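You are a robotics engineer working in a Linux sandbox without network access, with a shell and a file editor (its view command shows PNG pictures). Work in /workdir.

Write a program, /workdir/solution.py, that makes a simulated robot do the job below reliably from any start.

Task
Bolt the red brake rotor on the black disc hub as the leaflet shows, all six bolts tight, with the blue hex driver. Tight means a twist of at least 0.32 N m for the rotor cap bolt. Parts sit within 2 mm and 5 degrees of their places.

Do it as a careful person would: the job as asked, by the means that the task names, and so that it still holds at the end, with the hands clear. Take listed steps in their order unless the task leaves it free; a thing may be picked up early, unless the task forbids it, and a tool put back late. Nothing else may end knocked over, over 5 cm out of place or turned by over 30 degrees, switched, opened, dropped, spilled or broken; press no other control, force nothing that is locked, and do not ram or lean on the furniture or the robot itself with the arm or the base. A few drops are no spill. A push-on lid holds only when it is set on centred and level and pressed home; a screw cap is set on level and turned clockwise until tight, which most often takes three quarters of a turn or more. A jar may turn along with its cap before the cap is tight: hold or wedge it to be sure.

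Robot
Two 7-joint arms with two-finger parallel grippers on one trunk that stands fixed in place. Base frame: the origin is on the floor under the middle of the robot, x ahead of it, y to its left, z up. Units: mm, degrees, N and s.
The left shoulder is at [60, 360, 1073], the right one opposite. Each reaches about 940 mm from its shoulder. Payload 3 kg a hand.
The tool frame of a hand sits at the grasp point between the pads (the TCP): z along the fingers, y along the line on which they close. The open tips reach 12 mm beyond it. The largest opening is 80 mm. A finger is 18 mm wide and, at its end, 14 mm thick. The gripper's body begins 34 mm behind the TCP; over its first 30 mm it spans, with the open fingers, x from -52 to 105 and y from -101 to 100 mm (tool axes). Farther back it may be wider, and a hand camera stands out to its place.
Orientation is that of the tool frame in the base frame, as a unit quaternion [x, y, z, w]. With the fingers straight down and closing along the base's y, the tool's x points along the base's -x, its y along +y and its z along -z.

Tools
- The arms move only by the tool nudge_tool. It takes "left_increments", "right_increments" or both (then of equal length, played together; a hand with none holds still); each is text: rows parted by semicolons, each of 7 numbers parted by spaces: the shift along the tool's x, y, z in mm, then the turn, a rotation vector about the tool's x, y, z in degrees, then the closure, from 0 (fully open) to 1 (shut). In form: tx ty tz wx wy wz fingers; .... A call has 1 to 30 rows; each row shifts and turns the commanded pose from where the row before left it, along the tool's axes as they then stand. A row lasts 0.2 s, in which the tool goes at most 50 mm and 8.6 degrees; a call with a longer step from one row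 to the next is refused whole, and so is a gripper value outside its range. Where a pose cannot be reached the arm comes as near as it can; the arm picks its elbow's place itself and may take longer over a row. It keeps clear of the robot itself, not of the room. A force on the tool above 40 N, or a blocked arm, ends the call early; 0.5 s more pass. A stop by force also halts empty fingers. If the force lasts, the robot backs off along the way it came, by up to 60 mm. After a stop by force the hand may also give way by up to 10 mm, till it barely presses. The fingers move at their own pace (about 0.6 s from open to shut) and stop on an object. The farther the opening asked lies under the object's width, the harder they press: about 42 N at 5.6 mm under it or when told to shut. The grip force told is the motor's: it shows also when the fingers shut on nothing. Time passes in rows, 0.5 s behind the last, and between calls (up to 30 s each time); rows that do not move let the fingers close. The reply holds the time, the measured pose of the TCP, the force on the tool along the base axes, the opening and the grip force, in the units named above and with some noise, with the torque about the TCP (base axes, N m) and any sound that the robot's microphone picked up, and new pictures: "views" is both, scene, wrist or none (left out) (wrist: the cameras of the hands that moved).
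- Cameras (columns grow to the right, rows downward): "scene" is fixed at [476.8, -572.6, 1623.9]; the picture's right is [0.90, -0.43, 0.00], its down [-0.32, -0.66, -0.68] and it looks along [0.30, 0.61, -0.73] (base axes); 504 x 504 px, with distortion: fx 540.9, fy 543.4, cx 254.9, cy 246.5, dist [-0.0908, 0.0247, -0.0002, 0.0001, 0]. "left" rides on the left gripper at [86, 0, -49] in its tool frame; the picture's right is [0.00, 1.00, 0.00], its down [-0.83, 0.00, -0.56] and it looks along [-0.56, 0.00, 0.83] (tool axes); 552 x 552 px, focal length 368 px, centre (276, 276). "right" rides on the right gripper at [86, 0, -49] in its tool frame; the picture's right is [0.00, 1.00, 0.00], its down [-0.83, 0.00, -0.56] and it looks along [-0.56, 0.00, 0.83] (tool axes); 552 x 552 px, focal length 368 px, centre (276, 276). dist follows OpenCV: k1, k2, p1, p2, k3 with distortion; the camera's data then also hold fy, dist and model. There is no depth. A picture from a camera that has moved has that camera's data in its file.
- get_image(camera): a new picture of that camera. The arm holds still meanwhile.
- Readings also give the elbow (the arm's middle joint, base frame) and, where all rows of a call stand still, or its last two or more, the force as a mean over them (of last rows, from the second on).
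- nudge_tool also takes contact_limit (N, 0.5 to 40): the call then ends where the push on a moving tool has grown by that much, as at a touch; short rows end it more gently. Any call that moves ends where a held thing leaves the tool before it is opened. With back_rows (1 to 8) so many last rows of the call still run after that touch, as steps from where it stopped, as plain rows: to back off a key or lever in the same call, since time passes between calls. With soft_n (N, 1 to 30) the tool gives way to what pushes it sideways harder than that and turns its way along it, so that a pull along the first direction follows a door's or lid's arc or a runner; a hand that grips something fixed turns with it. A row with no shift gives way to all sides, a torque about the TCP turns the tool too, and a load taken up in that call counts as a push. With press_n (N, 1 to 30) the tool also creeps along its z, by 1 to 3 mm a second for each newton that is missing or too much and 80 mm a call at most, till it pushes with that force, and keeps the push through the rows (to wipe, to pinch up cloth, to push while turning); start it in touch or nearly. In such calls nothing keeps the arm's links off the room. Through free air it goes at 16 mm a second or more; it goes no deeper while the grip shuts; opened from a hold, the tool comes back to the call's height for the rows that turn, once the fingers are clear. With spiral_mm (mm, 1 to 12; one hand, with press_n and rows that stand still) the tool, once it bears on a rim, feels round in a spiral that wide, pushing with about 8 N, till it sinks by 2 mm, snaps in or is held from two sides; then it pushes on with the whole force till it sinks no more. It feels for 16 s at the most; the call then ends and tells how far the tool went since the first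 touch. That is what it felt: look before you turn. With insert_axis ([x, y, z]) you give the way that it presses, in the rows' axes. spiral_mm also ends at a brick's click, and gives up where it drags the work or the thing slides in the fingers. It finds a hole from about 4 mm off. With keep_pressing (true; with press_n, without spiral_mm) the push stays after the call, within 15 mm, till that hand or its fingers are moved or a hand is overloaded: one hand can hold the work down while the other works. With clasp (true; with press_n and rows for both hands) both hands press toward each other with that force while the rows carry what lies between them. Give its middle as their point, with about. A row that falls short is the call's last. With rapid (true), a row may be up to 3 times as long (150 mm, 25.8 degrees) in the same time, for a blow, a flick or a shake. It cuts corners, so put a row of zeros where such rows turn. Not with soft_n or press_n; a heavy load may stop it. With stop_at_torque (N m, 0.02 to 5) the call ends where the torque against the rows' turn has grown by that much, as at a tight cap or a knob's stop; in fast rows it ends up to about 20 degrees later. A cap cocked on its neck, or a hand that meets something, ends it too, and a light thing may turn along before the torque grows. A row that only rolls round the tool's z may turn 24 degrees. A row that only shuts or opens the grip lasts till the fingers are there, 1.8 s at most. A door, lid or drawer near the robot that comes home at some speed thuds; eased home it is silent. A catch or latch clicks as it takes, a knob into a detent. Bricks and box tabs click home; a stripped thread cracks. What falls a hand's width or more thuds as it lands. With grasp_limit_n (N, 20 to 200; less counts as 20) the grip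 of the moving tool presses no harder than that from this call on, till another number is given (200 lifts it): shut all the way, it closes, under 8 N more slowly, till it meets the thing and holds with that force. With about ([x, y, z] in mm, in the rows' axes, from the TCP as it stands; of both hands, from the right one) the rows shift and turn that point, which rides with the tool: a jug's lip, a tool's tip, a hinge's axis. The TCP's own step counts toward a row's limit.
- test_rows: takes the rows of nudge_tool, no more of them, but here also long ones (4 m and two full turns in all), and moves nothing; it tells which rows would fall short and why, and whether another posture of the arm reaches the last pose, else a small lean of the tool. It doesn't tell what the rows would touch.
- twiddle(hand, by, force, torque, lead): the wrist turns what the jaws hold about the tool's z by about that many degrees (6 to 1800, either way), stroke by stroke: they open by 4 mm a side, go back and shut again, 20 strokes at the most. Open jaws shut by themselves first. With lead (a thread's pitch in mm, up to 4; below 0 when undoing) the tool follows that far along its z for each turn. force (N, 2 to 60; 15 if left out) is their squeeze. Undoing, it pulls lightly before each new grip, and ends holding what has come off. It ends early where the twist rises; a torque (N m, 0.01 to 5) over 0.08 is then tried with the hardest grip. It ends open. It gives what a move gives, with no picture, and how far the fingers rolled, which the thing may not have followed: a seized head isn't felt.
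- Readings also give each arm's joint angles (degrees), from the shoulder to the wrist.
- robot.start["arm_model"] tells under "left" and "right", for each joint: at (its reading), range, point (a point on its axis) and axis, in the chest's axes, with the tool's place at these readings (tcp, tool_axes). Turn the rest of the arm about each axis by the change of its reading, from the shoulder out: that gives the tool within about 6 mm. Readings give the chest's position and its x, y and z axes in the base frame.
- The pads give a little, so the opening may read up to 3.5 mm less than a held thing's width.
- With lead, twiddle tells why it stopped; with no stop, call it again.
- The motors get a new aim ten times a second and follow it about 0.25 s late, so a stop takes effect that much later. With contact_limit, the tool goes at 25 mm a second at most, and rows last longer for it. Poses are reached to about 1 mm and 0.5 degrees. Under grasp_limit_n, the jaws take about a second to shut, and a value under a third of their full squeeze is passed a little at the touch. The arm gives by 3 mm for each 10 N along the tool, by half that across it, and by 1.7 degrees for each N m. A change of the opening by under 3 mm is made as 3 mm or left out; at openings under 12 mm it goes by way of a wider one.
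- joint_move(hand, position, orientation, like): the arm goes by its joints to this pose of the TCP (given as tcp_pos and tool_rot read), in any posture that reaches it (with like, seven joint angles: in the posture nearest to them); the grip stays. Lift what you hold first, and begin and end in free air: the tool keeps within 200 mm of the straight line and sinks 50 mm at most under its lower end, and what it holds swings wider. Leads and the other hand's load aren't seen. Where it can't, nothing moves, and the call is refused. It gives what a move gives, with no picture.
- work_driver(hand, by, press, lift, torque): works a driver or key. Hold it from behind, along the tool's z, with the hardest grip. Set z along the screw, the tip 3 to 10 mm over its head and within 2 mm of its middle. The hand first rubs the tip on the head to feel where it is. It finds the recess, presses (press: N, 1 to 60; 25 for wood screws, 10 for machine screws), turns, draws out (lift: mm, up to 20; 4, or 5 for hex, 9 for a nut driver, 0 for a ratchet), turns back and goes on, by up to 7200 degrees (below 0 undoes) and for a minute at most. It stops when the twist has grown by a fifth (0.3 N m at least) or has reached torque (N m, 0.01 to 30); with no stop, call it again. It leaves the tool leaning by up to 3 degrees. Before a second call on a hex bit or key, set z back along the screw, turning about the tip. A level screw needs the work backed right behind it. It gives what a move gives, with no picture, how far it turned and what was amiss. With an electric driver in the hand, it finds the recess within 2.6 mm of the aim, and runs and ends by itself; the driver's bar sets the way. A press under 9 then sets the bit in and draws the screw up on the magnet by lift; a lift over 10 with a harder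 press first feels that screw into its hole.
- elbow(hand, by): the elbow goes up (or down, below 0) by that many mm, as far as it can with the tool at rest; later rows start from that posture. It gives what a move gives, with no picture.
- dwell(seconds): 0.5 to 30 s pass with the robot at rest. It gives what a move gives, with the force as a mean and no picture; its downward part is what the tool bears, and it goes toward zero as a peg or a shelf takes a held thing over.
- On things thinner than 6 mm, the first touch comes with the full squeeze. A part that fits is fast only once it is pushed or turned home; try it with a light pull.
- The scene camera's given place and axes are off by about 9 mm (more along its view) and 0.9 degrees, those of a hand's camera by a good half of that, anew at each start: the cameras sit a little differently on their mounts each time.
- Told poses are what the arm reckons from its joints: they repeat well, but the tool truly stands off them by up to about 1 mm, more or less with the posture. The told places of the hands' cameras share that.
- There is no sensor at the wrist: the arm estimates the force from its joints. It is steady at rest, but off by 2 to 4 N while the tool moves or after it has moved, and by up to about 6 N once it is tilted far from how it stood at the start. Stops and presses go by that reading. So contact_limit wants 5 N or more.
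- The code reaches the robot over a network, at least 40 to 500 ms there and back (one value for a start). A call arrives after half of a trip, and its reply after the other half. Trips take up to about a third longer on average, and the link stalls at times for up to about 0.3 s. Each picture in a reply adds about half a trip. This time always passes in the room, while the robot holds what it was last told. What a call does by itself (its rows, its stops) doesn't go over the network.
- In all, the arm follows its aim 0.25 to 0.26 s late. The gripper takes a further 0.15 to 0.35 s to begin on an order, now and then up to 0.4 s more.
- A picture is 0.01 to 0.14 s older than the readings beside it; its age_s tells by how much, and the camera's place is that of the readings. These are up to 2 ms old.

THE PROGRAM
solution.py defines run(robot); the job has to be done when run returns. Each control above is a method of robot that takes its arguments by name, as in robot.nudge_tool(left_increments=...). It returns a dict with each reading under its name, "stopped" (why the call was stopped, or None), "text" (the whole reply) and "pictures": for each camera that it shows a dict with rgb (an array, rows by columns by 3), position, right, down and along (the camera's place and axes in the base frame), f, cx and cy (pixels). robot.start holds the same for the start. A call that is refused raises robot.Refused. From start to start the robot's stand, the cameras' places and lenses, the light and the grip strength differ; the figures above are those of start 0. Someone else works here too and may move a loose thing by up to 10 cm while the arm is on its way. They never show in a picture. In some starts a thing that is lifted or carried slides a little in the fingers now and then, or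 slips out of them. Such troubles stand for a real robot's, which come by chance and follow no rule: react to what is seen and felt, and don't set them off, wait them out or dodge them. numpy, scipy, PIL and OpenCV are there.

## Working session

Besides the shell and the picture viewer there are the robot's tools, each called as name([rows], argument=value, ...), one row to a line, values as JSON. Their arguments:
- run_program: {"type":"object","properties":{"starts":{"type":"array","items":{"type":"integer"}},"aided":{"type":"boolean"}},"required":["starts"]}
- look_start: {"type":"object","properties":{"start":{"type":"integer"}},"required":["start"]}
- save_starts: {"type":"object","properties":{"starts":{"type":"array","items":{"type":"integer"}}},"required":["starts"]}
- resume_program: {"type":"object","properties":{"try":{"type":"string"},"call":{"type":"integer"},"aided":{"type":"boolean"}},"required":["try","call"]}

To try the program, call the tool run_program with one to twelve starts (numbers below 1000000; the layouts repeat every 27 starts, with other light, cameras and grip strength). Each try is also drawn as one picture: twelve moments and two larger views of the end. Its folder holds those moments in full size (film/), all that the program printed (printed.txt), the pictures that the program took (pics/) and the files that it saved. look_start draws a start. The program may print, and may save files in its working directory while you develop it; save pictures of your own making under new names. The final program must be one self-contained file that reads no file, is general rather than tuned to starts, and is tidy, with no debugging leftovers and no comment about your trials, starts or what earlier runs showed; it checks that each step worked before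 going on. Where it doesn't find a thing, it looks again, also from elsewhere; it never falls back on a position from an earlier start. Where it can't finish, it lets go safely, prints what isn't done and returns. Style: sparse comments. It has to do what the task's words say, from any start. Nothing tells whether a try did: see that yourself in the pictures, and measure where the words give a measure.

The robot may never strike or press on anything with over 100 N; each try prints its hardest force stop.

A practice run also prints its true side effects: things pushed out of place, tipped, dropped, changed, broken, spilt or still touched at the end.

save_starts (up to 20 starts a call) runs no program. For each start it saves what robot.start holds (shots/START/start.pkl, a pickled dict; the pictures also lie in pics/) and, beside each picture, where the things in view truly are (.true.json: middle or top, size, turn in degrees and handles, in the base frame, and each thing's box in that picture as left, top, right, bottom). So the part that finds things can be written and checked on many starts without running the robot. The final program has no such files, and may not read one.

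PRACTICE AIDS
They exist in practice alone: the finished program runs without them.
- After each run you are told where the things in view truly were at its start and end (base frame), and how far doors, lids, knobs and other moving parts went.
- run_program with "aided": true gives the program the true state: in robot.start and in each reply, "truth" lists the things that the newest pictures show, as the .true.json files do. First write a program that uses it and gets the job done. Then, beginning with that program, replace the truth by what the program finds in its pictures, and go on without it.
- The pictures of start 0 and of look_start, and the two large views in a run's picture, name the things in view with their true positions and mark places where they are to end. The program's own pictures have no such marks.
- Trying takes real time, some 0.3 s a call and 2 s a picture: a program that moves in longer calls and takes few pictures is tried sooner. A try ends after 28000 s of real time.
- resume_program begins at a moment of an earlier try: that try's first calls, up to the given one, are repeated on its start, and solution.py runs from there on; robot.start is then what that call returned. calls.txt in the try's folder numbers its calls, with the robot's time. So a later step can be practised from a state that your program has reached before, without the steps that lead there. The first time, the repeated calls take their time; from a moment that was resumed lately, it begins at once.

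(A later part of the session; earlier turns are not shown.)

```bash
cd /workdir; for s in 1 4; do echo "#### $s"; sed -n '/mounted/,$p' runs/018_start$s/trace.txt | grep -E 'mounted|cal|shank|depth|stands|held|felt|TRUE rotor cap|TRUE red|=====| rotor <' | cut -c1-130 | head -120; done
```

```text
#### 1
  55   91.9 mounted <684.60 19.90 931.16 y-29.70 t0.03> 0.82 <684.41 19.72 928.73 y-29.91 t0.00> 0.91 <684.53 19.61 928.73 y-29.91
  64  109.5 cal [ 3.41 -2.36  1.13 -0.55 -0.07  0.16] [0.84 0.92 0.75 0.78]
  64  109.5 ===== rotor
  69  122.5 felt [ 0.09  0.11 -0.35]
  73  127.5 held <-3.27 0.00 7.80 y-92.66 t0.00>
  75  131.4         TRUE rotor cap bolt [685.00 0.00 942.00] -33.00 0 [935.00 948.00]
  75  131.4 rotor <685.42 19.85 930.90 y-29.72 t0.00> 0.68
  75  131.4 shank <-4.55 -0.24 7.80 y-92.66 t0.00> 0.94 [-0.69 -1.36 -4.07]
  80  138.6 depth 1.79 [-0.3  -0.69 -1.79]
  81  138.6         TRUE rotor cap bolt [684.00 -2.00 936.00] -33.00 0 [929.00 942.00]
  83  140.7         TRUE rotor cap bolt [683.00 -1.00 941.00] -33.00 1 [934.00 947.00]
  83  140.7 rotor <685.43 19.86 931.22 y-29.72 t0.00> 0.71
  83  140.7 shank <-4.29 -0.33 7.80 y-92.66 t0.00> 1.00 [ 0.54 -0.17 -2.97]
  86  145.5 depth 2.01 [-0.14 -0.34 -2.01]
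  87  145.5         TRUE rotor cap bolt [684.00 -2.00 936.00] -28.00 0 [929.00 942.00]
  89  147.6         TRUE rotor cap bolt [684.00 -2.00 941.00] -28.00 1 [935.00 948.00]
  89  147.6 rotor <685.46 19.77 931.14 y-29.82 t0.00> 0.71
  89  147.6 shank <-3.43 -0.20 7.80 y-92.66 t0.00> 1.00 [ 0.21 -0.12 -3.62]
  91  151.3 depth 1.94 [-0.16 -0.28 -1.94]
  92  151.3         TRUE rotor cap bolt [684.00 -2.00 936.00] -27.00 0 [929.00 942.00]
  94  153.4         TRUE rotor cap bolt [684.00 -2.00 941.00] -27.00 0 [934.00 947.00]
  94  153.4 rotor <685.41 19.71 931.32 y-29.85 t0.00> 0.68
  94  153.4 shank <-3.26 -0.25 7.80 y-92.66 t0.00> 1.00 [-0.07  1.3  -3.15]
  99  160.4 depth -0.97 [0.43 0.33 0.97]
 100  160.4         TRUE rotor cap bolt [684.00 0.00 939.00] -27.00 0 [932.00 945.00]
 102  162.1         TRUE rotor cap bolt [684.00 -1.00 941.00] -27.00 0 [934.00 947.00]
 102  162.1 rotor <685.23 19.65 931.37 y-29.84 t0.00> 0.70
 102  162.1 shank <-3.35 -0.27 7.80 y-92.66 t0.00> 0.94 [-1.1  -0.42 -3.34]
 107  169.0 depth 2.29 [ 0.6  -2.83 -2.29]
 110  173.1         TRUE red brake rotor [685.00 18.00 931.00] -91.00 0 [930.00 932.00]
 110  173.1         TRUE rotor cap bolt [684.00 -3.00 936.00] -2.00 0 [929.00 942.00]
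 110  173.1 rotor <685.36 18.14 931.34 y-30.63 t0.00> 0.72
 110  173.1 stands [-0.3  -0.66  0.  ] 0.85
 110  173.1 ===== bolt0
 115  182.7 felt [-0.13 -0.81 -0.31]
 119  187.6 held <-3.79 0.00 7.68 y26.37 t0.00>
 122  195.7         TRUE rotor cap bolt [703.00 27.00 941.00] 106.00 1 [935.00 948.00]
 122  195.7 rotor <685.41 18.28 931.15 y-30.66 t0.00> 0.71
 122  195.7 shank <-5.45 -0.15 7.68 y26.37 t0.00> 0.55 [ 1.39  0.85 -3.51]
 127  202.8 depth 2.14 [-0.2   0.7  -2.14]
 128  202.8         TRUE red brake rotor [685.00 19.00 931.00] -91.00 0 [930.00 932.00]
 128  202.8         TRUE rotor cap bolt [705.00 29.00 936.00] 106.00 0 [929.00 942.00]
 130  204.9         TRUE rotor cap bolt [705.00 26.00 941.00] 107.00 0 [934.00 947.00]
 130  204.9 rotor <685.93 18.67 931.39 y-30.75 t0.00> 0.72
 130  204.9 shank <-5.32 -0.49 7.68 y26.37 t0.00> 0.92 [ 0.23  1.35 -3.09]
 135  211.9 depth 2.38 [-0.27  0.79 -2.38]
 138  215.6         TRUE rotor cap bolt [705.00 28.00 936.00] 114.00 0 [929.00 942.00]
 138  215.6 rotor <685.79 19.10 931.43 y-30.62 t0.00> 0.71
 138  215.6 stands [0.46 0.21 0.  ] 1.00
 138  215.6 ===== bolt1
 144  229.4 felt [ 0.01  0.18 -0.45]
 148  234.3 held <-3.54 -0.00 7.78 y146.38 t0.00>
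 150  238.3         TRUE rotor cap bolt [668.00 30.00 942.00] -123.00 1 [936.00 949.00]
 150  238.3 rotor <685.52 18.92 931.34 y-30.63 t0.00> 0.72
 150  238.3 shank <-4.99 0.05 7.79 y146.38 t0.00> 1.00 [-0.51  0.67 -4.46]
 155  245.5 depth 2.04 [ 0.14 -0.22 -2.04]
 156  245.5         TRUE rotor cap bolt [667.00 31.00 936.00] -124.00 0 [929.00 942.00]
 156  245.5         TRUE rotor cap bolt [705.00 29.00 936.00] 114.00 0 [929.00 942.00]
 158  247.6         TRUE rotor cap bolt [666.00 32.00 941.00] -124.00 0 [934.00 947.00]
 158  247.6 rotor <684.85 18.52 931.37 y-30.48 t0.00> 0.71
 158  247.6 shank <-3.55 -0.13 7.78 y146.38 t0.00> 1.00 [ 1.25 -1.64 -3.08]
 160  251.3 depth 1.97 [-0.38  0.37 -1.97]
 163  253.3         TRUE rotor cap bolt [667.00 30.00 941.00] -124.00 0 [934.00 947.00]
 163  253.3 rotor <685.14 18.85 931.35 y-30.47 t0.00> 0.70
 163  253.3 shank <-3.14 -0.16 7.78 y146.38 t0.00> 1.00 [-0.46  0.87 -3.07]
 165  256.9 depth 1.86 [-0.33 -0.01 -1.86]
 168  259.0         TRUE rotor cap bolt [667.00 31.00 941.00] -124.00 1 [934.00 947.00]
 168  259.0 rotor <685.14 18.94 931.51 y-30.48 t0.00> 0.70
 168  259.0 shank <-2.89 -0.03 7.78 y146.38 t0.00> 1.00 [ 1.12 -1.15 -3.19]
 173  266.2 depth 2.03 [-0.62  0.17 -2.03]
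 174  266.2         TRUE red brake rotor [685.00 19.00 931.00] -90.00 0 [930.00 932.00]
 176  268.3         TRUE rotor cap bolt [667.00 31.00 941.00] -124.00 0 [934.00 947.00]
 176  268.3 rotor <685.32 19.08 931.32 y-30.38 t0.00> 0.71
 176  268.3 shank <-1.30 -0.00 7.79 y146.38 t0.00> 1.00 [ 0.9   0.52 -3.14]
 179  272.6 depth 1.00 [-0.53 -0.17 -1.  ]
 180  272.6         TRUE rotor cap bolt [667.00 31.00 937.00] -137.00 1 [930.00 943.00]
 180  272.6         TRUE rotor cap bolt [705.00 29.00 936.00] 115.00 0 [929.00 942.00]
 182  274.5         TRUE rotor cap bolt [668.00 31.00 941.00] -137.00 1 [935.00 948.00]
 182  274.5 rotor <685.55 18.95 931.43 y-30.61 t0.00> 0.71
 182  274.5 shank <-0.96 -0.15 7.79 y146.38 t0.00> 1.00 [-0.41 -1.48 -3.61]
 184  278.1 depth 1.83 [ 0.08  0.54 -1.83]
 185  278.1         TRUE rotor cap bolt [667.00 31.00 936.00] -134.00 0 [929.00 942.00]
#### 4
  69  134.9 mounted <711.92 -1.62 931.23 y-29.93 t0.15> 0.91 <711.43 -1.45 929.64 y-30.02 t0.00> 0.91 <711.73 -1.60 929.64 y-30.02
  78  153.4 cal [-2.3  -1.23  8.98 -0.11  0.58 -0.27] [0.91 0.91 0.76 0.73]
  78  153.4 ===== rotor
  83  167.1 felt [ 0.49 -0.04  0.06]
  87  172.4 held <-3.18 0.00 8.10 y-92.92 t0.00>
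  89  176.8         TRUE rotor cap bolt [711.00 -22.00 942.00] -32.00 0 [936.00 949.00]
  89  176.8 rotor <713.02 -0.19 931.12 y-30.07 t0.00> 0.56
  89  176.8 shank <-4.01 0.10 8.11 y-92.92 t0.00> 0.88 [ 0.29 -0.25 -4.06]
  94  184.8 depth 2.52 [-0.38 -0.85 -2.52]
  97  188.9         TRUE red brake rotor [713.00 -1.00 931.00] -90.00 0 [930.00 932.00]
  97  188.9         TRUE rotor cap bolt [711.00 -22.00 936.00] -25.00 0 [929.00 942.00]
  97  188.9 rotor <713.28 -0.28 930.86 y-29.98 t0.00> 0.66
  97  188.9 stands [-0.31 -0.74  0.  ] 1.00
  97  188.9 ===== bolt0
 102  199.2 felt [ 0.52 -0.38  0.01]
 106  204.6 held <-2.88 0.00 8.00 y27.02 t0.00>
 109  212.8         TRUE rotor cap bolt [732.00 10.00 941.00] 106.00 1 [935.00 948.00]
 109  212.8 rotor <713.30 -0.14 931.52 y-29.85 t0.00> 0.72
 109  212.8 shank <-3.93 0.01 8.00 y27.02 t0.00> 1.00 [ 0.05  0.07 -3.08]
 112  218.1 depth 2.42 [-0.   -0.16 -2.42]
 115  222.4         TRUE rotor cap bolt [732.00 9.00 936.00] 107.00 0 [929.00 942.00]
 115  222.4 rotor <713.41 -0.01 931.35 y-29.87 t0.00> 0.72
 115  222.4 stands [0.38 0.35 0.  ] 1.00
 115  222.4 ===== bolt1
 121  238.4 felt [-0.07  0.23  1.5 ]
 125  243.9 held <-3.42 -0.00 8.10 y147.13 t0.00>
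 127  247.9         TRUE rotor cap bolt [696.00 12.00 940.00] -93.00 0 [934.00 947.00]
 127  247.9 rotor <713.09 -0.27 930.96 y-29.87 t0.00> 0.68
 127  247.9 shank <-2.10 -0.01 8.10 y147.13 t0.00> 1.00 [ 0.16 -1.66 -3.7 ]
 132  255.4 depth -2.32 [0.11 0.24 2.32]
 133  255.4         TRUE rotor cap bolt [697.00 10.00 939.00] -93.00 0 [932.00 945.00]
 135  257.4         TRUE rotor cap bolt [696.00 10.00 940.00] -93.00 0 [933.00 946.00]
 135  257.4 rotor <713.23 -0.36 930.82 y-29.86 t0.00> 0.70
 135  257.4 shank <-2.27 -0.01 8.10 y147.13 t0.00> 1.00 [ 0.56  0.07 -3.28]
 139  263.7 depth -2.24 [ 0.05 -0.19  2.24]
 140  263.7         TRUE rotor cap bolt [696.00 10.00 939.00] -93.00 0 [932.00 945.00]
 142  265.6 rotor <713.32 -0.33 930.85 y-29.86 t0.00> 0.70
 142  265.6 shank <-2.26 -0.01 8.10 y147.13 t0.00> 1.00 [-0.58  0.53 -2.28]
 147  273.3 depth 0.44 [ 0.41 -0.3  -0.44]
 148  273.3         TRUE rotor cap bolt [694.00 11.00 936.00] -121.00 0 [929.00 942.00]
 148  273.3         TRUE rotor cap bolt [712.00 -23.00 936.00] -25.00 0 [929.00 942.00]
 150  275.5         TRUE rotor cap bolt [694.00 11.00 939.00] -121.00 0 [932.00 945.00]
 150  275.5 rotor <712.87 -0.11 931.00 y-29.95 t0.00> 0.70
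 150  275.5 shank <0.27 -0.08 8.10 y147.13 t0.00> 1.00 [ 2.51 -1.48 -2.45]
 155  282.7 depth -2.39 [ 0.44 -0.16  2.39]
 156  282.7         TRUE rotor cap bolt [697.00 10.00 939.00] -122.00 0 [932.00 945.00]
 158  284.7 rotor <713.03 -0.25 930.91 y-29.97 t0.00> 0.69
 158  284.7 shank <0.15 -0.15 8.10 y147.13 t0.00> 1.00 [-0.72  1.08 -2.46]
 161  289.9 depth -2.47 [-0.18  0.03  2.47]
 162  289.9         TRUE rotor cap bolt [696.00 11.00 939.00] -121.00 0 [932.00 945.00]
 164  291.9         TRUE rotor cap bolt [696.00 11.00 939.00] -122.00 0 [932.00 945.00]
 164  291.9 rotor <712.89 -0.02 930.70 y-29.97 t0.00> 0.68
 164  291.9 shank <0.25 -0.10 8.10 y147.13 t0.00> 1.00 [-0.38 -1.34 -2.5 ]
 169  299.8 depth -2.46 [ 0.75 -0.21  2.46]
 170  299.8         TRUE rotor cap bolt [696.00 10.00 939.00] -122.00 0 [932.00 945.00]
```

```bash
cd /workdir; sed -n '/===== bolt2/,$p' runs/018_start3/trace.txt | grep -v look | sed 's/stopped in row/STOP/; s/(right hand): the force.*//; s/(right hand): the torque.*/TQ/' | cut -c1-160
```

```text
 123  206.4 ===== bolt2
 124  208.1     r go 1 <712.17 -16.77 972.32 y147.37 t0.11> e [-0.24  0.16 -0.2 ] f [-0.70 -1.80 -2.60] tw -0.24 w 39.80 g 0.00  
 125  212.8     r go 20 <747.07 -220.57 963.42 y-90.40 t0.26> e [-1.24 -0.09 -0.54] f [-0.70 -0.60 -0.10] tw -0.25 w 39.80 g 0.00  
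 126  212.8 over driver <748.59 -220.83 921.96 y90.30 t0.00> 0.90
 127  215.5     r go 8 <749.13 -220.70 923.50 y-89.35 t0.16> e [ 0.54  0.13 -0.46] f [-0.40 -1.10 -0.80] tw -0.03 w 39.80 g 0.10  
 128  217.0     r go 1 <749.03 -220.60 923.70 y-89.51 t0.16> e [ 0.44  0.23 -0.26] f [-0.70 -1.00 -0.60] tw 0.00 w 17.00 g 29.90  
 129  217.9     r go 1 <749.03 -220.60 923.70 y-89.51 t0.16> e [ 0.44  0.23 -0.26] f [-0.60 -1.00 -0.60] tw 0.00 w 17.00 g 29.70  
 130  221.5     r go 14 <748.73 -220.60 984.20 y-89.35 t0.16> e [0.14 0.23 0.24] f [-0.80 -1.40 -2.60] tw -0.18 w 17.00 g 30.40  
 131  221.5         TRUE blue hex driver [750.00 -220.00 931.00] -89.00 0 [869.00 993.00]
 131  221.5 driver <1.43 -0.25 1.11 y-180.00 t0.00> 0.74 [ -0.26   0.14 114.8 ] 0.95
 131  221.5 block <748.23 -220.27 847.76 y0.08 t0.00> 0.99
 131  221.5 ===== driver2
 132  227.0     r go 22 <733.80 -53.04 1058.41 y28.96 t0.34> e [ 0.13 -0.28 -0.68] f [-1.80 -0.80 -0.30] tw -0.09 w 17.00 g 30.10  
 133  227.0         TRUE blue hex driver [735.00 -52.00 1005.00] 30.00 0 [943.00 1068.00]
 133  227.0 rotor <733.75 -31.02 931.63 y-29.42 t0.00> 0.72
 133  227.0 driver <1.31 -0.31 0.82 y180.00 t0.00> 0.85 [ -0.11   0.1  114.52] 0.93
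 134  228.5     r go 2 <732.72 -52.54 1057.15 y29.55 t0.34> e [-0.14  0.32 -0.5 ] f [-1.20 -1.20 -1.10] tw 0.04 w 17.00 g 29.70  
 135  229.6     r go 2 <732.82 -52.64 1058.15 y29.55 t0.34> e [-0.04  0.22  0.5 ] f [-1.20 -1.20 -1.40] tw 0.09 w 17.00 g 29.80  
 136  234.5     r roll 18 <732.42 -52.64 1053.35 y89.11 t0.26> e [-0.3   0.25 -4.3 ] f [-1.80 -0.60 3.40] tw -0.07 w 17.00 g 30.80  
 136  234.5 stroke 0 2.80 False
 137  238.3     r roll 15 <732.62 -53.84 1056.75 y28.82 t0.23> e [-0.24 -0.98 -7.9 ] f [-0.80 -1.60 -1.40] tw -0.30 w 17.00 g 30.10  
 138  245.4     r roll 18 <732.82 -53.54 1052.65 y126.77 t0.41> e [0. 0. 0.] f [-1.70 -1.80 -0.60] tw -0.10 w 17.00 g 30.00 STOP 17 TQ
 138  245.4 stroke 1 2.84 True
 139  246.9     r roll 4 <732.82 -53.34 1052.65 y124.21 t0.41> e [-0.    0.19 -0.  ] f [-1.40 -0.50 0.10] tw -0.10 w 17.00 g 30.60  
 140  248.5     r roll 4 <732.82 -53.44 1052.65 y121.02 t0.41> e [-0.    0.09 -0.  ] f [-1.40 -0.80 0.00] tw -0.02 w 17.00 g 30.00  
 141  250.1     r roll 4 <732.82 -53.44 1052.65 y118.15 t0.41> e [-0.01  0.08 -0.  ] f [-1.90 -1.10 -0.10] tw -0.00 w 17.00 g 30.10  
 142  251.6     r roll 4 <732.82 -53.44 1052.65 y115.32 t0.32> e [-0.01  0.07 -0.  ] f [-2.00 -1.10 0.20] tw -0.13 w 17.00 g 29.80  
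 143  253.1     r roll 4 <732.82 -53.54 1052.65 y112.02 t0.49> e [-0.01 -0.04 -0.  ] f [-2.90 -0.90 0.60] tw -0.15 w 17.00 g 29.80  
 144  254.7     r roll 4 <732.92 -53.54 1052.65 y109.22 t0.49> e [ 0.08 -0.04 -0.  ] f [-1.40 -2.00 -0.40] tw -0.14 w 17.00 g 30.40  
 145  256.2     r roll 4 <732.82 -53.54 1052.65 y106.01 t0.49> e [-0.02 -0.05 -0.  ] f [-2.80 -1.40 -0.20] tw -0.07 w 17.00 g 30.50  
 146  257.8     r roll 4 <732.82 -53.54 1052.65 y103.24 t0.49> e [-0.02 -0.06 -0.  ] f [-2.30 -1.60 0.20] tw -0.14 w 17.00 g 30.20  
 147  259.3     r roll 4 <732.82 -53.64 1052.65 y100.23 t0.49> e [-0.03 -0.16 -0.  ] f [-1.60 -2.00 0.10] tw -0.02 w 17.00 g 30.30  
 148  260.8     r roll 4 <732.82 -53.64 1052.65 y96.89 t0.57> e [-0.03 -0.17 -0.  ] f [-1.30 -1.20 0.60] tw -0.08 w 17.00 g 29.90  
 149  262.3     r roll 4 <732.82 -53.64 1052.65 y94.13 t0.57> e [-0.04 -0.17 -0.  ] f [-2.60 -1.10 1.80] tw -0.18 w 17.00 g 29.70  
 150  263.9     r roll 4 <732.82 -53.74 1052.65 y90.89 t0.65> e [-0.05 -0.28 -0.  ] f [-1.70 -2.10 1.10] tw -0.25 w 17.00 g 30.00  
 151  267.8     r roll 15 <732.82 -53.34 1059.75 y29.07 t0.51> e [-0.2   0.14  0.1 ] f [-1.20 -1.40 -0.20] tw -0.01 w 17.00 g 30.00  
 152  272.7     r roll 18 <732.32 -53.74 1052.05 y89.35 t0.51> e [-0.55 -0.23 -7.6 ] f [-1.30 -2.10 2.40] tw -0.02 w 17.00 g 30.20  
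 152  272.7 stroke 2 2.77 False
 153  276.6     r roll 15 <732.82 -53.14 1055.45 y29.54 t0.51> e [ -0.2    0.39 -11.2 ] f [-1.50 -1.80 -1.30] tw -0.02 w 17.00 g 30.10  
 154  281.6     r roll 18 <732.72 -53.14 1051.15 y89.84 t0.32> e [ -0.16   0.42 -15.5 ] f [-2.10 -2.00 4.90] tw -0.21 w 17.00 g 30.10  
 154  281.6 stroke 3 3.00 False
 155  285.6     r roll 15 <733.32 -53.24 1053.55 y29.66 t0.36> e [  0.29   0.34 -20.1 ] f [-1.00 -2.20 -1.10] tw -0.35 w 17.00 g 29.40  
 156  287.6     r roll 18 <732.52 -53.24 1051.15 y6.65 t0.57> e [0. 0. 0.] f [-1.40 -2.30 1.90] tw -0.37 w 17.00 g 29.70 STOP 6 TQ
 156  287.6 stroke 4 2.33 True
 157  289.3     r roll 4 <732.62 -53.34 1051.15 y3.67 t0.51> e [ 0.09 -0.09  0.  ] f [-1.80 -1.90 -0.70] tw -0.25 w 17.00 g 30.40  
 158  290.8     r roll 4 <732.62 -53.44 1051.15 y0.57 t0.51> e [ 0.09 -0.19  0.  ] f [-1.40 -1.50 -0.10] tw -0.19 w 17.00 g 30.10  
 159  292.3     r roll 4 <732.62 -53.44 1051.15 y-2.06 t0.51> e [ 0.08 -0.18  0.  ] f [-2.20 -2.10 0.50] tw -0.14 w 17.00 g 30.50  
 160  293.9     r roll 4 <732.62 -53.44 1051.15 y-5.16 t0.51> e [ 0.08 -0.18  0.  ] f [-2.00 -0.30 0.10] tw -0.14 w 17.00 g 30.10  
 161  295.4     r roll 4 <732.72 -53.54 1051.15 y-8.26 t0.58> e [ 0.18 -0.27  0.  ] f [-1.40 -1.60 -0.10] tw -0.17 w 17.00 g 30.50  
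 162  296.9     r roll 4 <732.72 -53.54 1051.05 y-11.36 t0.58> e [ 0.17 -0.26 -0.1 ] f [-0.70 -1.70 0.20] tw -0.34 w 17.00 g 29.90  
 163  298.4     r roll 4 <732.62 -53.64 1051.05 y-14.25 t0.62> e [ 0.07 -0.36 -0.1 ] f [-1.30 -2.40 -0.20] tw -0.14 w 17.00 g 30.30  
 164  299.9     r roll 4 <732.62 -53.64 1051.05 y-17.14 t0.62> e [ 0.06 -0.35 -0.1 ] f [-2.30 -1.90 -0.40] tw -0.26 w 17.00 g 29.60  
 165  301.5     r roll 4 <732.72 -53.74 1051.05 y-20.28 t0.70> e [ 0.16 -0.44 -0.1 ] f [-2.10 -1.50 -0.50] tw -0.08 w 17.00 g 30.00  
 166  303.0     r roll 4 <732.72 -53.64 1051.05 y-23.54 t0.69> e [ 0.16 -0.34 -0.1 ] f [-1.70 -1.20 -0.40] tw -0.15 w 17.00 g 30.00  
 167  304.5     r roll 4 <732.72 -53.64 1051.05 y-26.35 t0.70> e [ 0.16 -0.33 -0.1 ] f [-2.20 -1.40 -0.80] tw -0.14 w 17.00 g 29.90  
 168  306.1     r roll 4 <732.72 -53.64 1051.05 y-29.43 t0.70> e [ 0.16 -0.32 -0.1 ] f [-1.00 -1.20 0.00] tw -0.19 w 17.00 g 30.30  
 169  307.8     r roll 5 <732.82 -53.14 1057.85 y28.96 t0.34> e [ 0.39  0.13 -0.3 ] f [-0.20 -1.60 -0.90] tw -0.29 w 17.00 g 29.90  
 170  314.7     r roll 18 <732.82 -53.34 1050.35 y88.87 t0.57> e [ 0.53 -0.04 -7.8 ] f [-2.10 -1.20 5.80] tw -0.22 w 17.00 g 30.30  
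 170  314.7 stroke 5 2.47 False
 171  318.9     r roll 15 <733.42 -53.64 1053.45 y29.32 t0.51> e [  1.03  -0.31 -11.7 ] f [-2.30 -1.10 -1.00] tw -0.24 w 17.00 g 29.80  
 172  324.9     r roll 18 <732.72 -53.14 1049.75 y89.51 t0.41> e [  0.47   0.21 -15.4 ] f [-2.50 -2.60 5.60] tw -0.30 w 17.00 g 29.90  
 172  324.9 stroke 6 2.40 False
 173  328.8     r roll 15 <733.32 -53.24 1052.85 y29.18 t0.62> e [  0.97   0.15 -19.3 ] f [-1.00 -1.40 -1.80] tw -0.19 w 17.00 g 30.10  
 174  335.2     r roll 18 <732.72 -53.44 1049.05 y89.60 t0.51> e [  0.51  -0.03 -23.1 ] f [-2.90 -1.40 3.10] tw -0.19 w 17.00 g 29.90  
 174  335.2 stroke 7 2.43 False
 175  339.0     r roll 15 <733.02 -54.24 1051.55 y28.96 t0.51> e [  0.7  -0.8 -27.6] f [-1.40 -0.70 -1.00] tw -0.24 w 17.00 g 30.40  
 176  341.1     r roll 18 <732.62 -52.74 1048.85 y-10.21 t0.32> e [0. 0. 0.] f [0.90 -0.70 -0.10] tw -0.04 w 17.00 g 29.50 STOP 7 TQ
 176  341.1 stroke 8 2.30 True
 177  342.6     r roll 4 <732.82 -53.04 1048.85 y-12.86 t0.41> e [ 0.2  -0.29  0.  ] f [-0.80 -0.20 -1.30] tw -0.14 w 17.00 g 30.30  
 178  344.2     r roll 4 <732.82 -53.04 1048.85 y-15.87 t0.36> e [ 0.19 -0.29  0.  ] f [-1.10 -1.50 -0.10] tw -0.16 w 17.00 g 30.40  
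 179  345.7     r roll 4 <732.82 -53.14 1048.85 y-18.76 t0.36> e [ 0.19 -0.38  0.  ] f [-1.00 -1.20 -1.00] tw -0.06 w 17.00 g 29.90  
 180  347.2     r roll 4 <732.82 -52.74 1048.85 y-21.68 t0.16> e [0.19 0.03 0.  ] f [0.50 -2.00 -1.10] tw 0.36 w 17.00 g 30.10  
 181  348.7     r roll 4 <732.92 -52.54 1048.85 y-24.37 t0.23> e [0.28 0.24 0.  ] f [-0.10 -1.70 -1.00] tw 0.51 w 17.00 g 30.40  
 182  350.2     r roll 4 <732.82 -52.54 1048.85 y-27.41 t0.36> e [0.18 0.24 0.  ] f [0.00 -1.40 0.30] tw 0.52 w 17.30 g 29.90  
 183  351.4     r roll 2 <732.72 -52.64 1048.85 y-24.13 t0.26> e [0.09 0.13 0.  ] f [-0.90 -1.90 0.40] tw -0.06 w 17.10 g 29.90  
 184  353.9     r go 5 <733.02 -53.04 1062.75 y-24.13 t0.26> e [ 0.3 -0.4 -1.1] f [-2.10 -1.60 0.10] tw -0.21 w 17.00 g 30.00  
 184  353.9 ===== tight0
 185  358.6     r go 16 <749.12 -220.94 974.45 y-89.03 t0.16> e [ 0.79 -0.56  0.17] f [-1.30 -1.40 -0.50] tw -0.05 w 17.00 g 30.00  
 186  358.6         TRUE red brake rotor [735.00 -39.00 931.00] -93.00 0 [930.00 932.00]
 186  358.6         TRUE rotor cap bolt [717.00 -26.00 936.00] -125.00 0 [929.00 942.00]
 186  358.6         TRUE rotor cap bolt [755.00 -29.00 936.00] 105.00 0 [929.00 942.00]
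 186  358.6         TRUE rotor cap bolt [733.00 -60.00 931.00] -47.00 0 [924.00 937.00]
 186  358.6         TRUE blue hex driver [750.00 -220.00 922.00] -89.00 0 [860.00 984.00]
 186  358.6         TRUE black disc hub [735.00 -38.00 877.00] -93.00 0 [809.00 945.00]
 186  358.6 driver <1.41 -0.29 0.73 y180.00 t0.00> 0.68 [ -0.45   0.13 114.43] 0.95
 186  358.6 block <748.40 -220.61 847.76 y0.02 t0.00> 0.99
 187  360.3     r go 3 <749.01 -220.83 963.81 y-89.68 t0.16> e [ 0.48  0.23 -0.39] f [-1.90 -2.10 -0.20] tw -0.20 w 17.00 g 30.50  
 188  361.4     r go 2 <749.11 -220.93 964.01 y-89.68 t0.16> e [ 0.58  0.13 -0.19] f [-2.00 -2.10 -0.20] tw -0.19 w 17.00 g 29.90  
 189  362.6     r go 2 <747.81 -221.53 964.61 y-89.68 t0.16> e [-0.72 -0.47  0.41] f [-1.10 -1.10 -1.40] tw -0.25 w 17.00 g 29.80  
 190  363.7     r go 2 <748.01 -220.53 964.41 y-89.68 t0.16> e [-0.52  0.53  0.21] f [-1.60 -1.30 -0.90] tw -0.20 w 17.00 g 30.10  
 191  366.0     r go 8 <749.01 -221.93 957.11 y-89.68 t0.16> e [ 0.48 -0.87 -0.09] f [-0.30 -1.00 -0.60] tw -0.08 w 17.00 g 30.00  
 192  368.5     r go 9 <749.41 -221.23 924.81 y-89.68 t0.16> e [ 0.88 -0.17 -0.89] f [-1.20 -0.90 -0.40] tw -0.04 w 17.00 g 29.70  
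 193  370.4     r go 6 <749.21 -221.43 923.61 y-89.68 t0.11> e [0. 0. 0.] f [-1.10 -0.80 -0.30] tw -0.17 w 17.00 g 30.20 STOP 6 
 193  370.4 stowed [  0.52  -0.21 -38.58]
 194  371.8     r go 1 <749.21 -221.33 923.61 y-89.68 t0.11> e [0.  0.1 0. ] f [-1.00 -0.80 -0.10] tw -0.17 w 40.00 g 0.10  
 195  373.5     r go 5 <749.11 -221.63 958.41 y-89.68 t0.11> e [-0.1 -0.2 -0.2] f [-0.70 -2.40 0.00] tw -0.37 w 40.00 g 0.00  
 195  373.5 ===== back0
 196  376.9     r go 13 <398.31 -399.13 1147.91 y179.77 t0.57> e [-1.69  0.87 -2.09] f [-0.20 -1.40 0.40] tw -0.21 w 40.00 g 0.10  
```

```bash
cd /workdir && cat build.sh && wc -l dev/*.py && cat dev/a_head.py dev/b_vis.py
```

```text
#!/bin/bash
# build.sh [final | extra files]
cd /workdir
if [ "$1" = final ]; then cat dev/{a_head,b_vis,c_parts,d_arm,e_job}.py | grep -v '#D$' > solution.py
else cat dev/{a_head,b_vis,c_parts,d_arm,e_job,z_debug}.py "$@" > solution.py; fi
python3 -c "import ast;ast.parse(open('solution.py').read())" && wc -l solution.py
   75 dev/a_head.py
  255 dev/b_vis.py
   60 dev/base.py
   96 dev/c_parts.py
  158 dev/d_arm.py
   27 dev/e1.py
   14 dev/e10.py
   34 dev/e2.py
   21 dev/e3.py
   26 dev/e4.py
   21 dev/e5.py
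   20 dev/e6.py
   17 dev/e7.py
   15 dev/e8.py
   27 dev/e9.py
  420 dev/e_job.py
   56 dev/load.py
   16 dev/log.py
   44 dev/m1.py
   25 dev/m2.py
   33 dev/m3.py
   12 dev/m4.py
    8 dev/mont.py
   13 dev/multi.py
   12 dev/show.py
   19 dev/t1.py
   24 dev/t10.py
   15 dev/t11.py
   11 dev/t12.py
   13 dev/t13.py
   11 dev/t14.py
   10 dev/t15.py
   20 dev/t16.py
   31 dev/t2.py
   58 dev/t3.py
   13 dev/t4.py
   12 dev/t5.py
   14 dev/t6.py
   11 dev/t7.py
   13 dev/t8.py
   15 dev/t9.py
   90 dev/z_debug.py
 1885 total
"""Bolts the brake rotor on the disc hub: the left arm sets the rotor, the right arm fits and drives the bolts."""
import cv2
import numpy as np
from scipy.ndimage import map_coordinates
from scipy.optimize import least_squares
from scipy.spatial.transform import Rotation

UP = np.array([0.0, 0.0, 1.0])
DOWN = np.diag([-1.0, 1.0, -1.0])


class Trouble(Exception):
    pass


def vec(x=0.0, y=0.0, z=0.0):
    return np.array([x, y, z], float)


def rot(axis, degrees):
    return Rotation.from_euler(axis, degrees, degrees=True).as_matrix()


def spin(vector):
    return Rotation.from_rotvec(vector, degrees=True).as_matrix()


def polar(radius, degrees, z=0.0):
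    a = np.radians(degrees)
    return np.stack(np.broadcast_arrays(radius * np.cos(a), radius * np.sin(a), z), -1)


def bearing(v):
    return np.degrees(np.arctan2(v[1], v[0]))


def level(v):
    return np.hypot(v[0], v[1])


def wrap(angle, period=360.0):
    return (angle + period / 2) % period - period / 2


def unit(v):
    return v / (np.linalg.norm(v, axis=-1, keepdims=True) + 1e-9)


class Pose:
    def __init__(self, p, R=np.eye(3)):
        self.p, self.R = np.array(p, float), np.array(R, float)

    def __call__(self, points):
        return np.asarray(points, float) @ self.R.T + self.p

    def __matmul__(self, other):
        return Pose(self(other.p), self.R @ other.R)

    def inverse(self):
        return Pose(-self.p @ self.R, self.R.T)

    def moved(self, shift, turn=(0, 0, 0)):
        return Pose(self.p + shift, spin(turn) @ self.R)

    @property
    def yaw(self):
        return bearing(self.R[:, 0])

    @property
    def tilt(self):
        return np.degrees(np.arccos(min(1.0, abs(self.R[2, 2]))))


def upright(p, yaw):
    return Pose(p, rot('z', yaw))


# ---------------------------------------------------------------- pictures

CHANNELS = {'light': (.33, .34, .33), 'dark': (-.33, -.34, -.33), 'red': (1, -.7, -.3), 'blue': (-.7, -.3, 1),
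            'wood': (1, -.3, -.7), 'steel': (-.8, .1, 1), 'cool': (0, .5, .5)}
CAMERA = Pose([86, 0, -48.9], Rotation.from_matrix([[0, -.8271, -.5621], [1, 0, 0], [0, -.5621, .8271]]).as_matrix())


class View:
    """A hand camera's picture. mount, the camera's offset from its told place, is shared by its pictures."""

    def __init__(self, picture, mount, opening):
        axes = np.array([picture['right'], picture['down'], picture['along']]).T
        self.told = Pose(picture['position'], Rotation.from_matrix(axes).as_matrix())
        self.tool = self.told @ CAMERA.inverse()
        self.rgb = picture['rgb'].astype(np.float32)
        self.f, self.centre = picture['f'], np.array([picture['cx'], picture['cy']]) - 0.5
        self.mount, self.opening = mount, opening
        self.cache = {'all': np.ones(self.rgb.shape[:2], np.float32)}
        self.cache['free'] = self.cache['all'].copy()
        for side in (1, -1):
            for ys, zs in (((-.5, 15), (-5, 12)), ((8, 30), (-34, -4))):
                self.hide(self.tool(box((-9.5, 9.5), side * (opening / 2 + np.array(ys)), zs)))

    def hide(self, solid):
        cv2.fillConvexPoly(self.cache['free'], cv2.convexHull(self.project(solid).astype(np.int32)), 0)

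    def camera(self, mount=None):
        mount = self.mount if mount is None else mount
        return self.told @ Pose(mount[:3], spin(mount[3:]))

    def project(self, points, mount=None):
        q = self.camera(mount).inverse()(points)
        return q[..., :2] / np.maximum(q[..., 2:], 1.0) * self.f + self.centre

    def channel(self, name):
        if name not in self.cache:
            if name in CHANNELS:
                image = cv2.GaussianBlur(self.rgb @ np.float32(CHANNELS[name]), (0, 0), 0.7)
            elif name == 'black':
                light = self.channel('light')
                image = np.clip(2.6 - 3 * light / np.median(light), 0, 1)
            elif name == 'log':
                image = np.log(self.channel('light') + 8)
            else:
                image = self.channel(name[:-4]) / (self.channel('light') + 15)
            self.cache[name] = image
        return self.cache[name]

    def sample(self, name, uv):
        return map_coordinates(self.channel(name), [uv[..., 1], uv[..., 0]], order=1)

    def plan(self, name, centre, half, step):
        """The level plane through centre as seen from above (rows along y), and where the picture covers it."""
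        axis = np.arange(-half, half + step / 2, step)
        grid = np.dstack([*np.meshgrid(axis, axis), np.zeros((len(axis),) * 2)]) + centre
        uv = self.project(grid).astype(np.float32)
        image, free = (cv2.remap(self.channel(n), uv[..., 0], uv[..., 1], cv2.INTER_LINEAR) for n in (name, 'free'))
        return image, free > 0.99


class Edge:
    """A closed flat outline, counterclockwise round where the channel is high, on a wall that deep."""

    def __init__(self, points, channel, wall=0.0, step=4.0):
        ring = np.vstack([points, points[:1]])
        s = np.r_[0, np.cumsum(np.linalg.norm(np.diff(ring, axis=0), axis=1))]
        at = np.linspace(0, s[-1], max(6, int(s[-1] / step)), endpoint=False) + 0.3

        def on_ring(d):
            return np.stack([np.interp(d, s, ring[:, i], period=s[-1]) for i in range(3)], -1)

        self.points, self.tangents = on_ring(at), unit(on_ring(at + step / 4) - on_ring(at - step / 4))
        self.channel, self.wall = channel, wall

    def samples(self, camera):
        outward = np.cross(self.tangents, UP)
        sight = self.points - camera.p
        shows_wall = np.sum(outward * sight, 1) < 0
        normals = unit(np.cross(sight, self.tangents))
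        return self.points - np.outer(shows_wall, UP) * self.wall, normals


class Solid:
    """A convex body on which the channel is high; it is seen by its silhouette."""

    def __init__(self, points, channel, step=4.0):
        self.points, self.channel, self.step = np.reshape(points, (-1, 3)), channel, step

    def samples(self, camera):
        q = camera.inverse()(self.points)
        hull = cv2.convexHull(np.float32(q[:, :2] / np.maximum(q[:, 2:], 1.0)), returnPoints=False).ravel()
        ring = self.points[np.r_[hull, hull[0]]]
        s = np.r_[0, np.cumsum(np.linalg.norm(np.diff(ring, axis=0), axis=1))]
        at = np.arange(self.step / 2, s[-1], self.step)
        points = np.stack([np.interp(at, s, ring[:, i]) for i in range(3)], -1)
        tangents = np.diff(ring, axis=0)[np.searchsorted(s, at) - 1]
        return points, unit(np.cross(tangents, points - camera.p))


class Line:
    """A straight edge; the channel falls toward outward."""

    def __init__(self, start, end, outward, channel, n=10):
        self.points, self.outward, self.channel = np.linspace(start, end, n), outward, channel

    def samples(self, camera):
        normals = unit(np.cross(self.points - camera.p, self.points[-1] - self.points[0]))
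        return self.points, normals * np.sign(normals @ self.outward)[:, None]


def circle(radius, centre=(0, 0, 0), n=24):
    return polar(radius, np.arange(n) * 360 / n) + centre


def cylinder(radius, low, high, centre=(0, 0, 0)):
    return np.vstack([circle(radius, vec(z=z) + centre) for z in (low, high)])


def box(xs, ys, zs):
    return np.array([[x, y, z] for x in xs for y in ys for z in zs], float)


def find_edges(view, model, pose, reach, within='free'):
    """Model points in view, their normals in the picture, and the best edge within reach pixels of each."""
    camera = pose.inverse() @ view.camera()
    offsets = np.arange(-reach - 1.5, reach + 1.6, 0.5)
    found = []
    for channel in sorted({piece.channel for piece in model}):
        points, normals = map(np.vstack, zip(*(piece.samples(camera) for piece in model if piece.channel == channel)))
        uv = view.project(pose(points))
        normals = unit((normals @ camera.R)[:, :2])
        line = uv[:, None] + offsets[:, None] * normals[:, None]
        seen = view.sample(within, line[:, [0, -1]]).min(1) > 0.99
        points, normals, uv, line = points[seen], normals[seen], uv[seen], line[seen]
        profile = view.sample(channel, line)
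        fall, inner = profile[:, :-4] - profile[:, 4:], offsets[2:-2]
        peaks = (fall[:, 1:-1] >= fall[:, :-2]) & (fall[:, 1:-1] > fall[:, 2:])
        best = np.argmax(peaks * fall[:, 1:-1] * np.exp(-0.5 * (inner[1:-1] / reach) ** 2), 1) + 1
        row = np.arange(len(best))
        a, b, c = fall[row, best - 1], fall[row, best], fall[row, best + 1]
        offset = inner[best] + 0.25 * (a - c) / np.minimum(a - 2 * b + c, -1e-6)
        weight = peaks[row, best - 1] * np.clip((b - 2) / (4 + 0.1 * view.sample('light', uv)), 0, 1)
        found.append(np.c_[points, normals, uv + np.clip(offset, -reach, reach)[:, None] * normals, weight])
    return np.vstack(found)


LEVEL, FLAT, FREE = (0, 1, 2, 5), (0, 1, 5), (0, 1, 2, 3, 4, 5)


def pad_outline(opening):
    edges = [((8.7, 9.55, -3), (8.7, 9.5, 9.5), (0, 1, 0)), ((-7.5, 8, -4.75), (7.5, 8, -4.75), (0, 1, 0)),
             ((8.7, 7.5, 11.06), (8.7, 1.5, 11.06), (0, 0, 1)), ((-8.7, 1.5, -4.3), (-8.7, 6.5, -4.3), (-1, 0, 0))]
    return [Line(*((np.add(p, vec(y=opening / 2)) * side) for p in (a, b)), np.multiply(out, side), 'dark')
            for side in ([1, 1, 1], [1, -1, 1]) for a, b, out in edges]


def softened(miss, scale):
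    return np.sign(miss) * scale * np.sqrt(np.log1p((miss / scale) ** 2))


def misses(view, pose, edges, mount=None):
    return np.sum((view.project(pose(edges[:, :3]), mount) - edges[:, 5:7]) * edges[:, 3:5], 1)


def match(model, views, pose):
    """The share of the outline that lies on edges, in the picture where it is least."""
    found = [(v, find_edges(v, model, pose, 2)) for v in views]
    return min(np.sum((abs(misses(v, pose, e)) < 1) & (e[:, 7] > 0.25)) / max(len(e), 10) for v, e in found)


def fit(model, views, pose, free=LEVEL, reaches=(6, 4, 2.5, 2), calibrate=False):
    """Refines the free parts of a pose and, on request, the camera's mount."""
    mount, n = views[0].mount, len(free)

    def changed(x):
        step = np.zeros(6)
        step[list(free)] = x[:n]
        return pose.moved(step[:3], step[3:])

    def cost(x):
        at, trial = changed(x), mount + x[n:] if calibrate else None
        miss = np.concatenate([misses(v, fixed or at, e, trial) for v, fixed, e in found])
        prior = trial / np.repeat([5, .5 if model else .01], 3) if calibrate else []
        return np.r_[softened(miss, reach / 4) * np.sqrt(weights), prior, x[:n] * 0.02]

    for reach in reaches:
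        found = [(v, None, find_edges(v, model, pose, reach)) for v in views if model]
        if calibrate:
            found += [(v, v.tool, find_edges(v, pad_outline(v.opening), v.tool, reach, 'all')) for v in views]
        weights = np.concatenate([e[:, 7] for _, _, e in found])
        if weights.sum() < 4:
            break
        x = least_squares(cost, np.zeros(n + 6 * calibrate), x_scale='jac', max_nfev=15).x
        pose = changed(x)
        if calibrate:
            mount += x[n:]
    return pose


def seat_camera(view):
    """Finds the camera's place on its mount from the finger pads in its picture."""
    camera = view.tool.inverse() @ view.camera()
    points, normals = map(np.vstack, zip(*(line.samples(camera) for line in pad_outline(view.opening))))
    across = 3 * unit((normals @ camera.R)[:, :2])
    shifts = box(*[np.arange(-16, 16.5)] * 2, np.arange(-20, 20.5))
    q = camera.inverse()(points) - shifts[:, None]
    uv = np.float32(q[..., :2] / q[..., 2:] * view.f + view.centre)
    step = np.clip(view.sample('log', uv + across) - view.sample('log', uv - across), -.2, .6)
    step = step.reshape(len(shifts), 8, -1).mean(2)
    view.mount[:3] += shifts[np.argmax(step[:, [0, 1, 4, 5]].min(1) + step.mean(1))]
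    fit([], [view], view.tool, (), calibrate=True)


def stencil(polygons, half, step, yaw):
    """A plan-view template from (outline, value) pairs."""
    fine, size = step / 4, int(half / step) * 2 + 1
    image = np.zeros((size * 4,) * 2, np.float32)
    for outline, value in polygons:
        pixels = (outline @ rot('z', yaw).T)[:, :2] / fine + size * 2 - 0.5
        cv2.fillPoly(image, [np.round(pixels).astype(np.int32)], value)
    return cv2.resize(image, (size, size), interpolation=cv2.INTER_AREA)


def correlate(image, template):
    return cv2.filter2D(np.float32(image), -1, template, borderType=cv2.BORDER_CONSTANT)


def peak(score, centre, step):
    row, column = np.unravel_index(np.argmax(score), score.shape)
    return score[row, column], centre + vec(column - score.shape[1] // 2, row - score.shape[0] // 2) * step


def search(views, mark, polygons, size, centre, half, step, heights, yaws):
    """The level pose at which a template's marked parts show mark(view) and its negative parts do not."""
    templates = [stencil(polygons, size, step, yaw) for yaw in yaws]
    templates = [t / np.where(t > 0, t[t > 0].sum(), -t[t < 0].sum()) for t in templates]
    best = -1.0, None
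    for z in heights:
        at = vec(centre[0], centre[1], z)
        plans = [mark(view, at, half + size, step) for view in views]
        image = sum(p * seen for p, seen in plans) / np.maximum(sum(seen for _, seen in plans), 1)
        for yaw, template in zip(yaws, templates):
            score, p = peak(correlate(image, np.float32(template)), at, step)
            if score > best[0]:
                best = score, upright(p, yaw)
    return best[1], best[0]


def tint(name, low, high):
    def mark(view, *where):
        image, seen = view.plan(name + 'ness', *where)
        return np.clip((image - low) / (high - low), 0, 1), seen
    return mark
```

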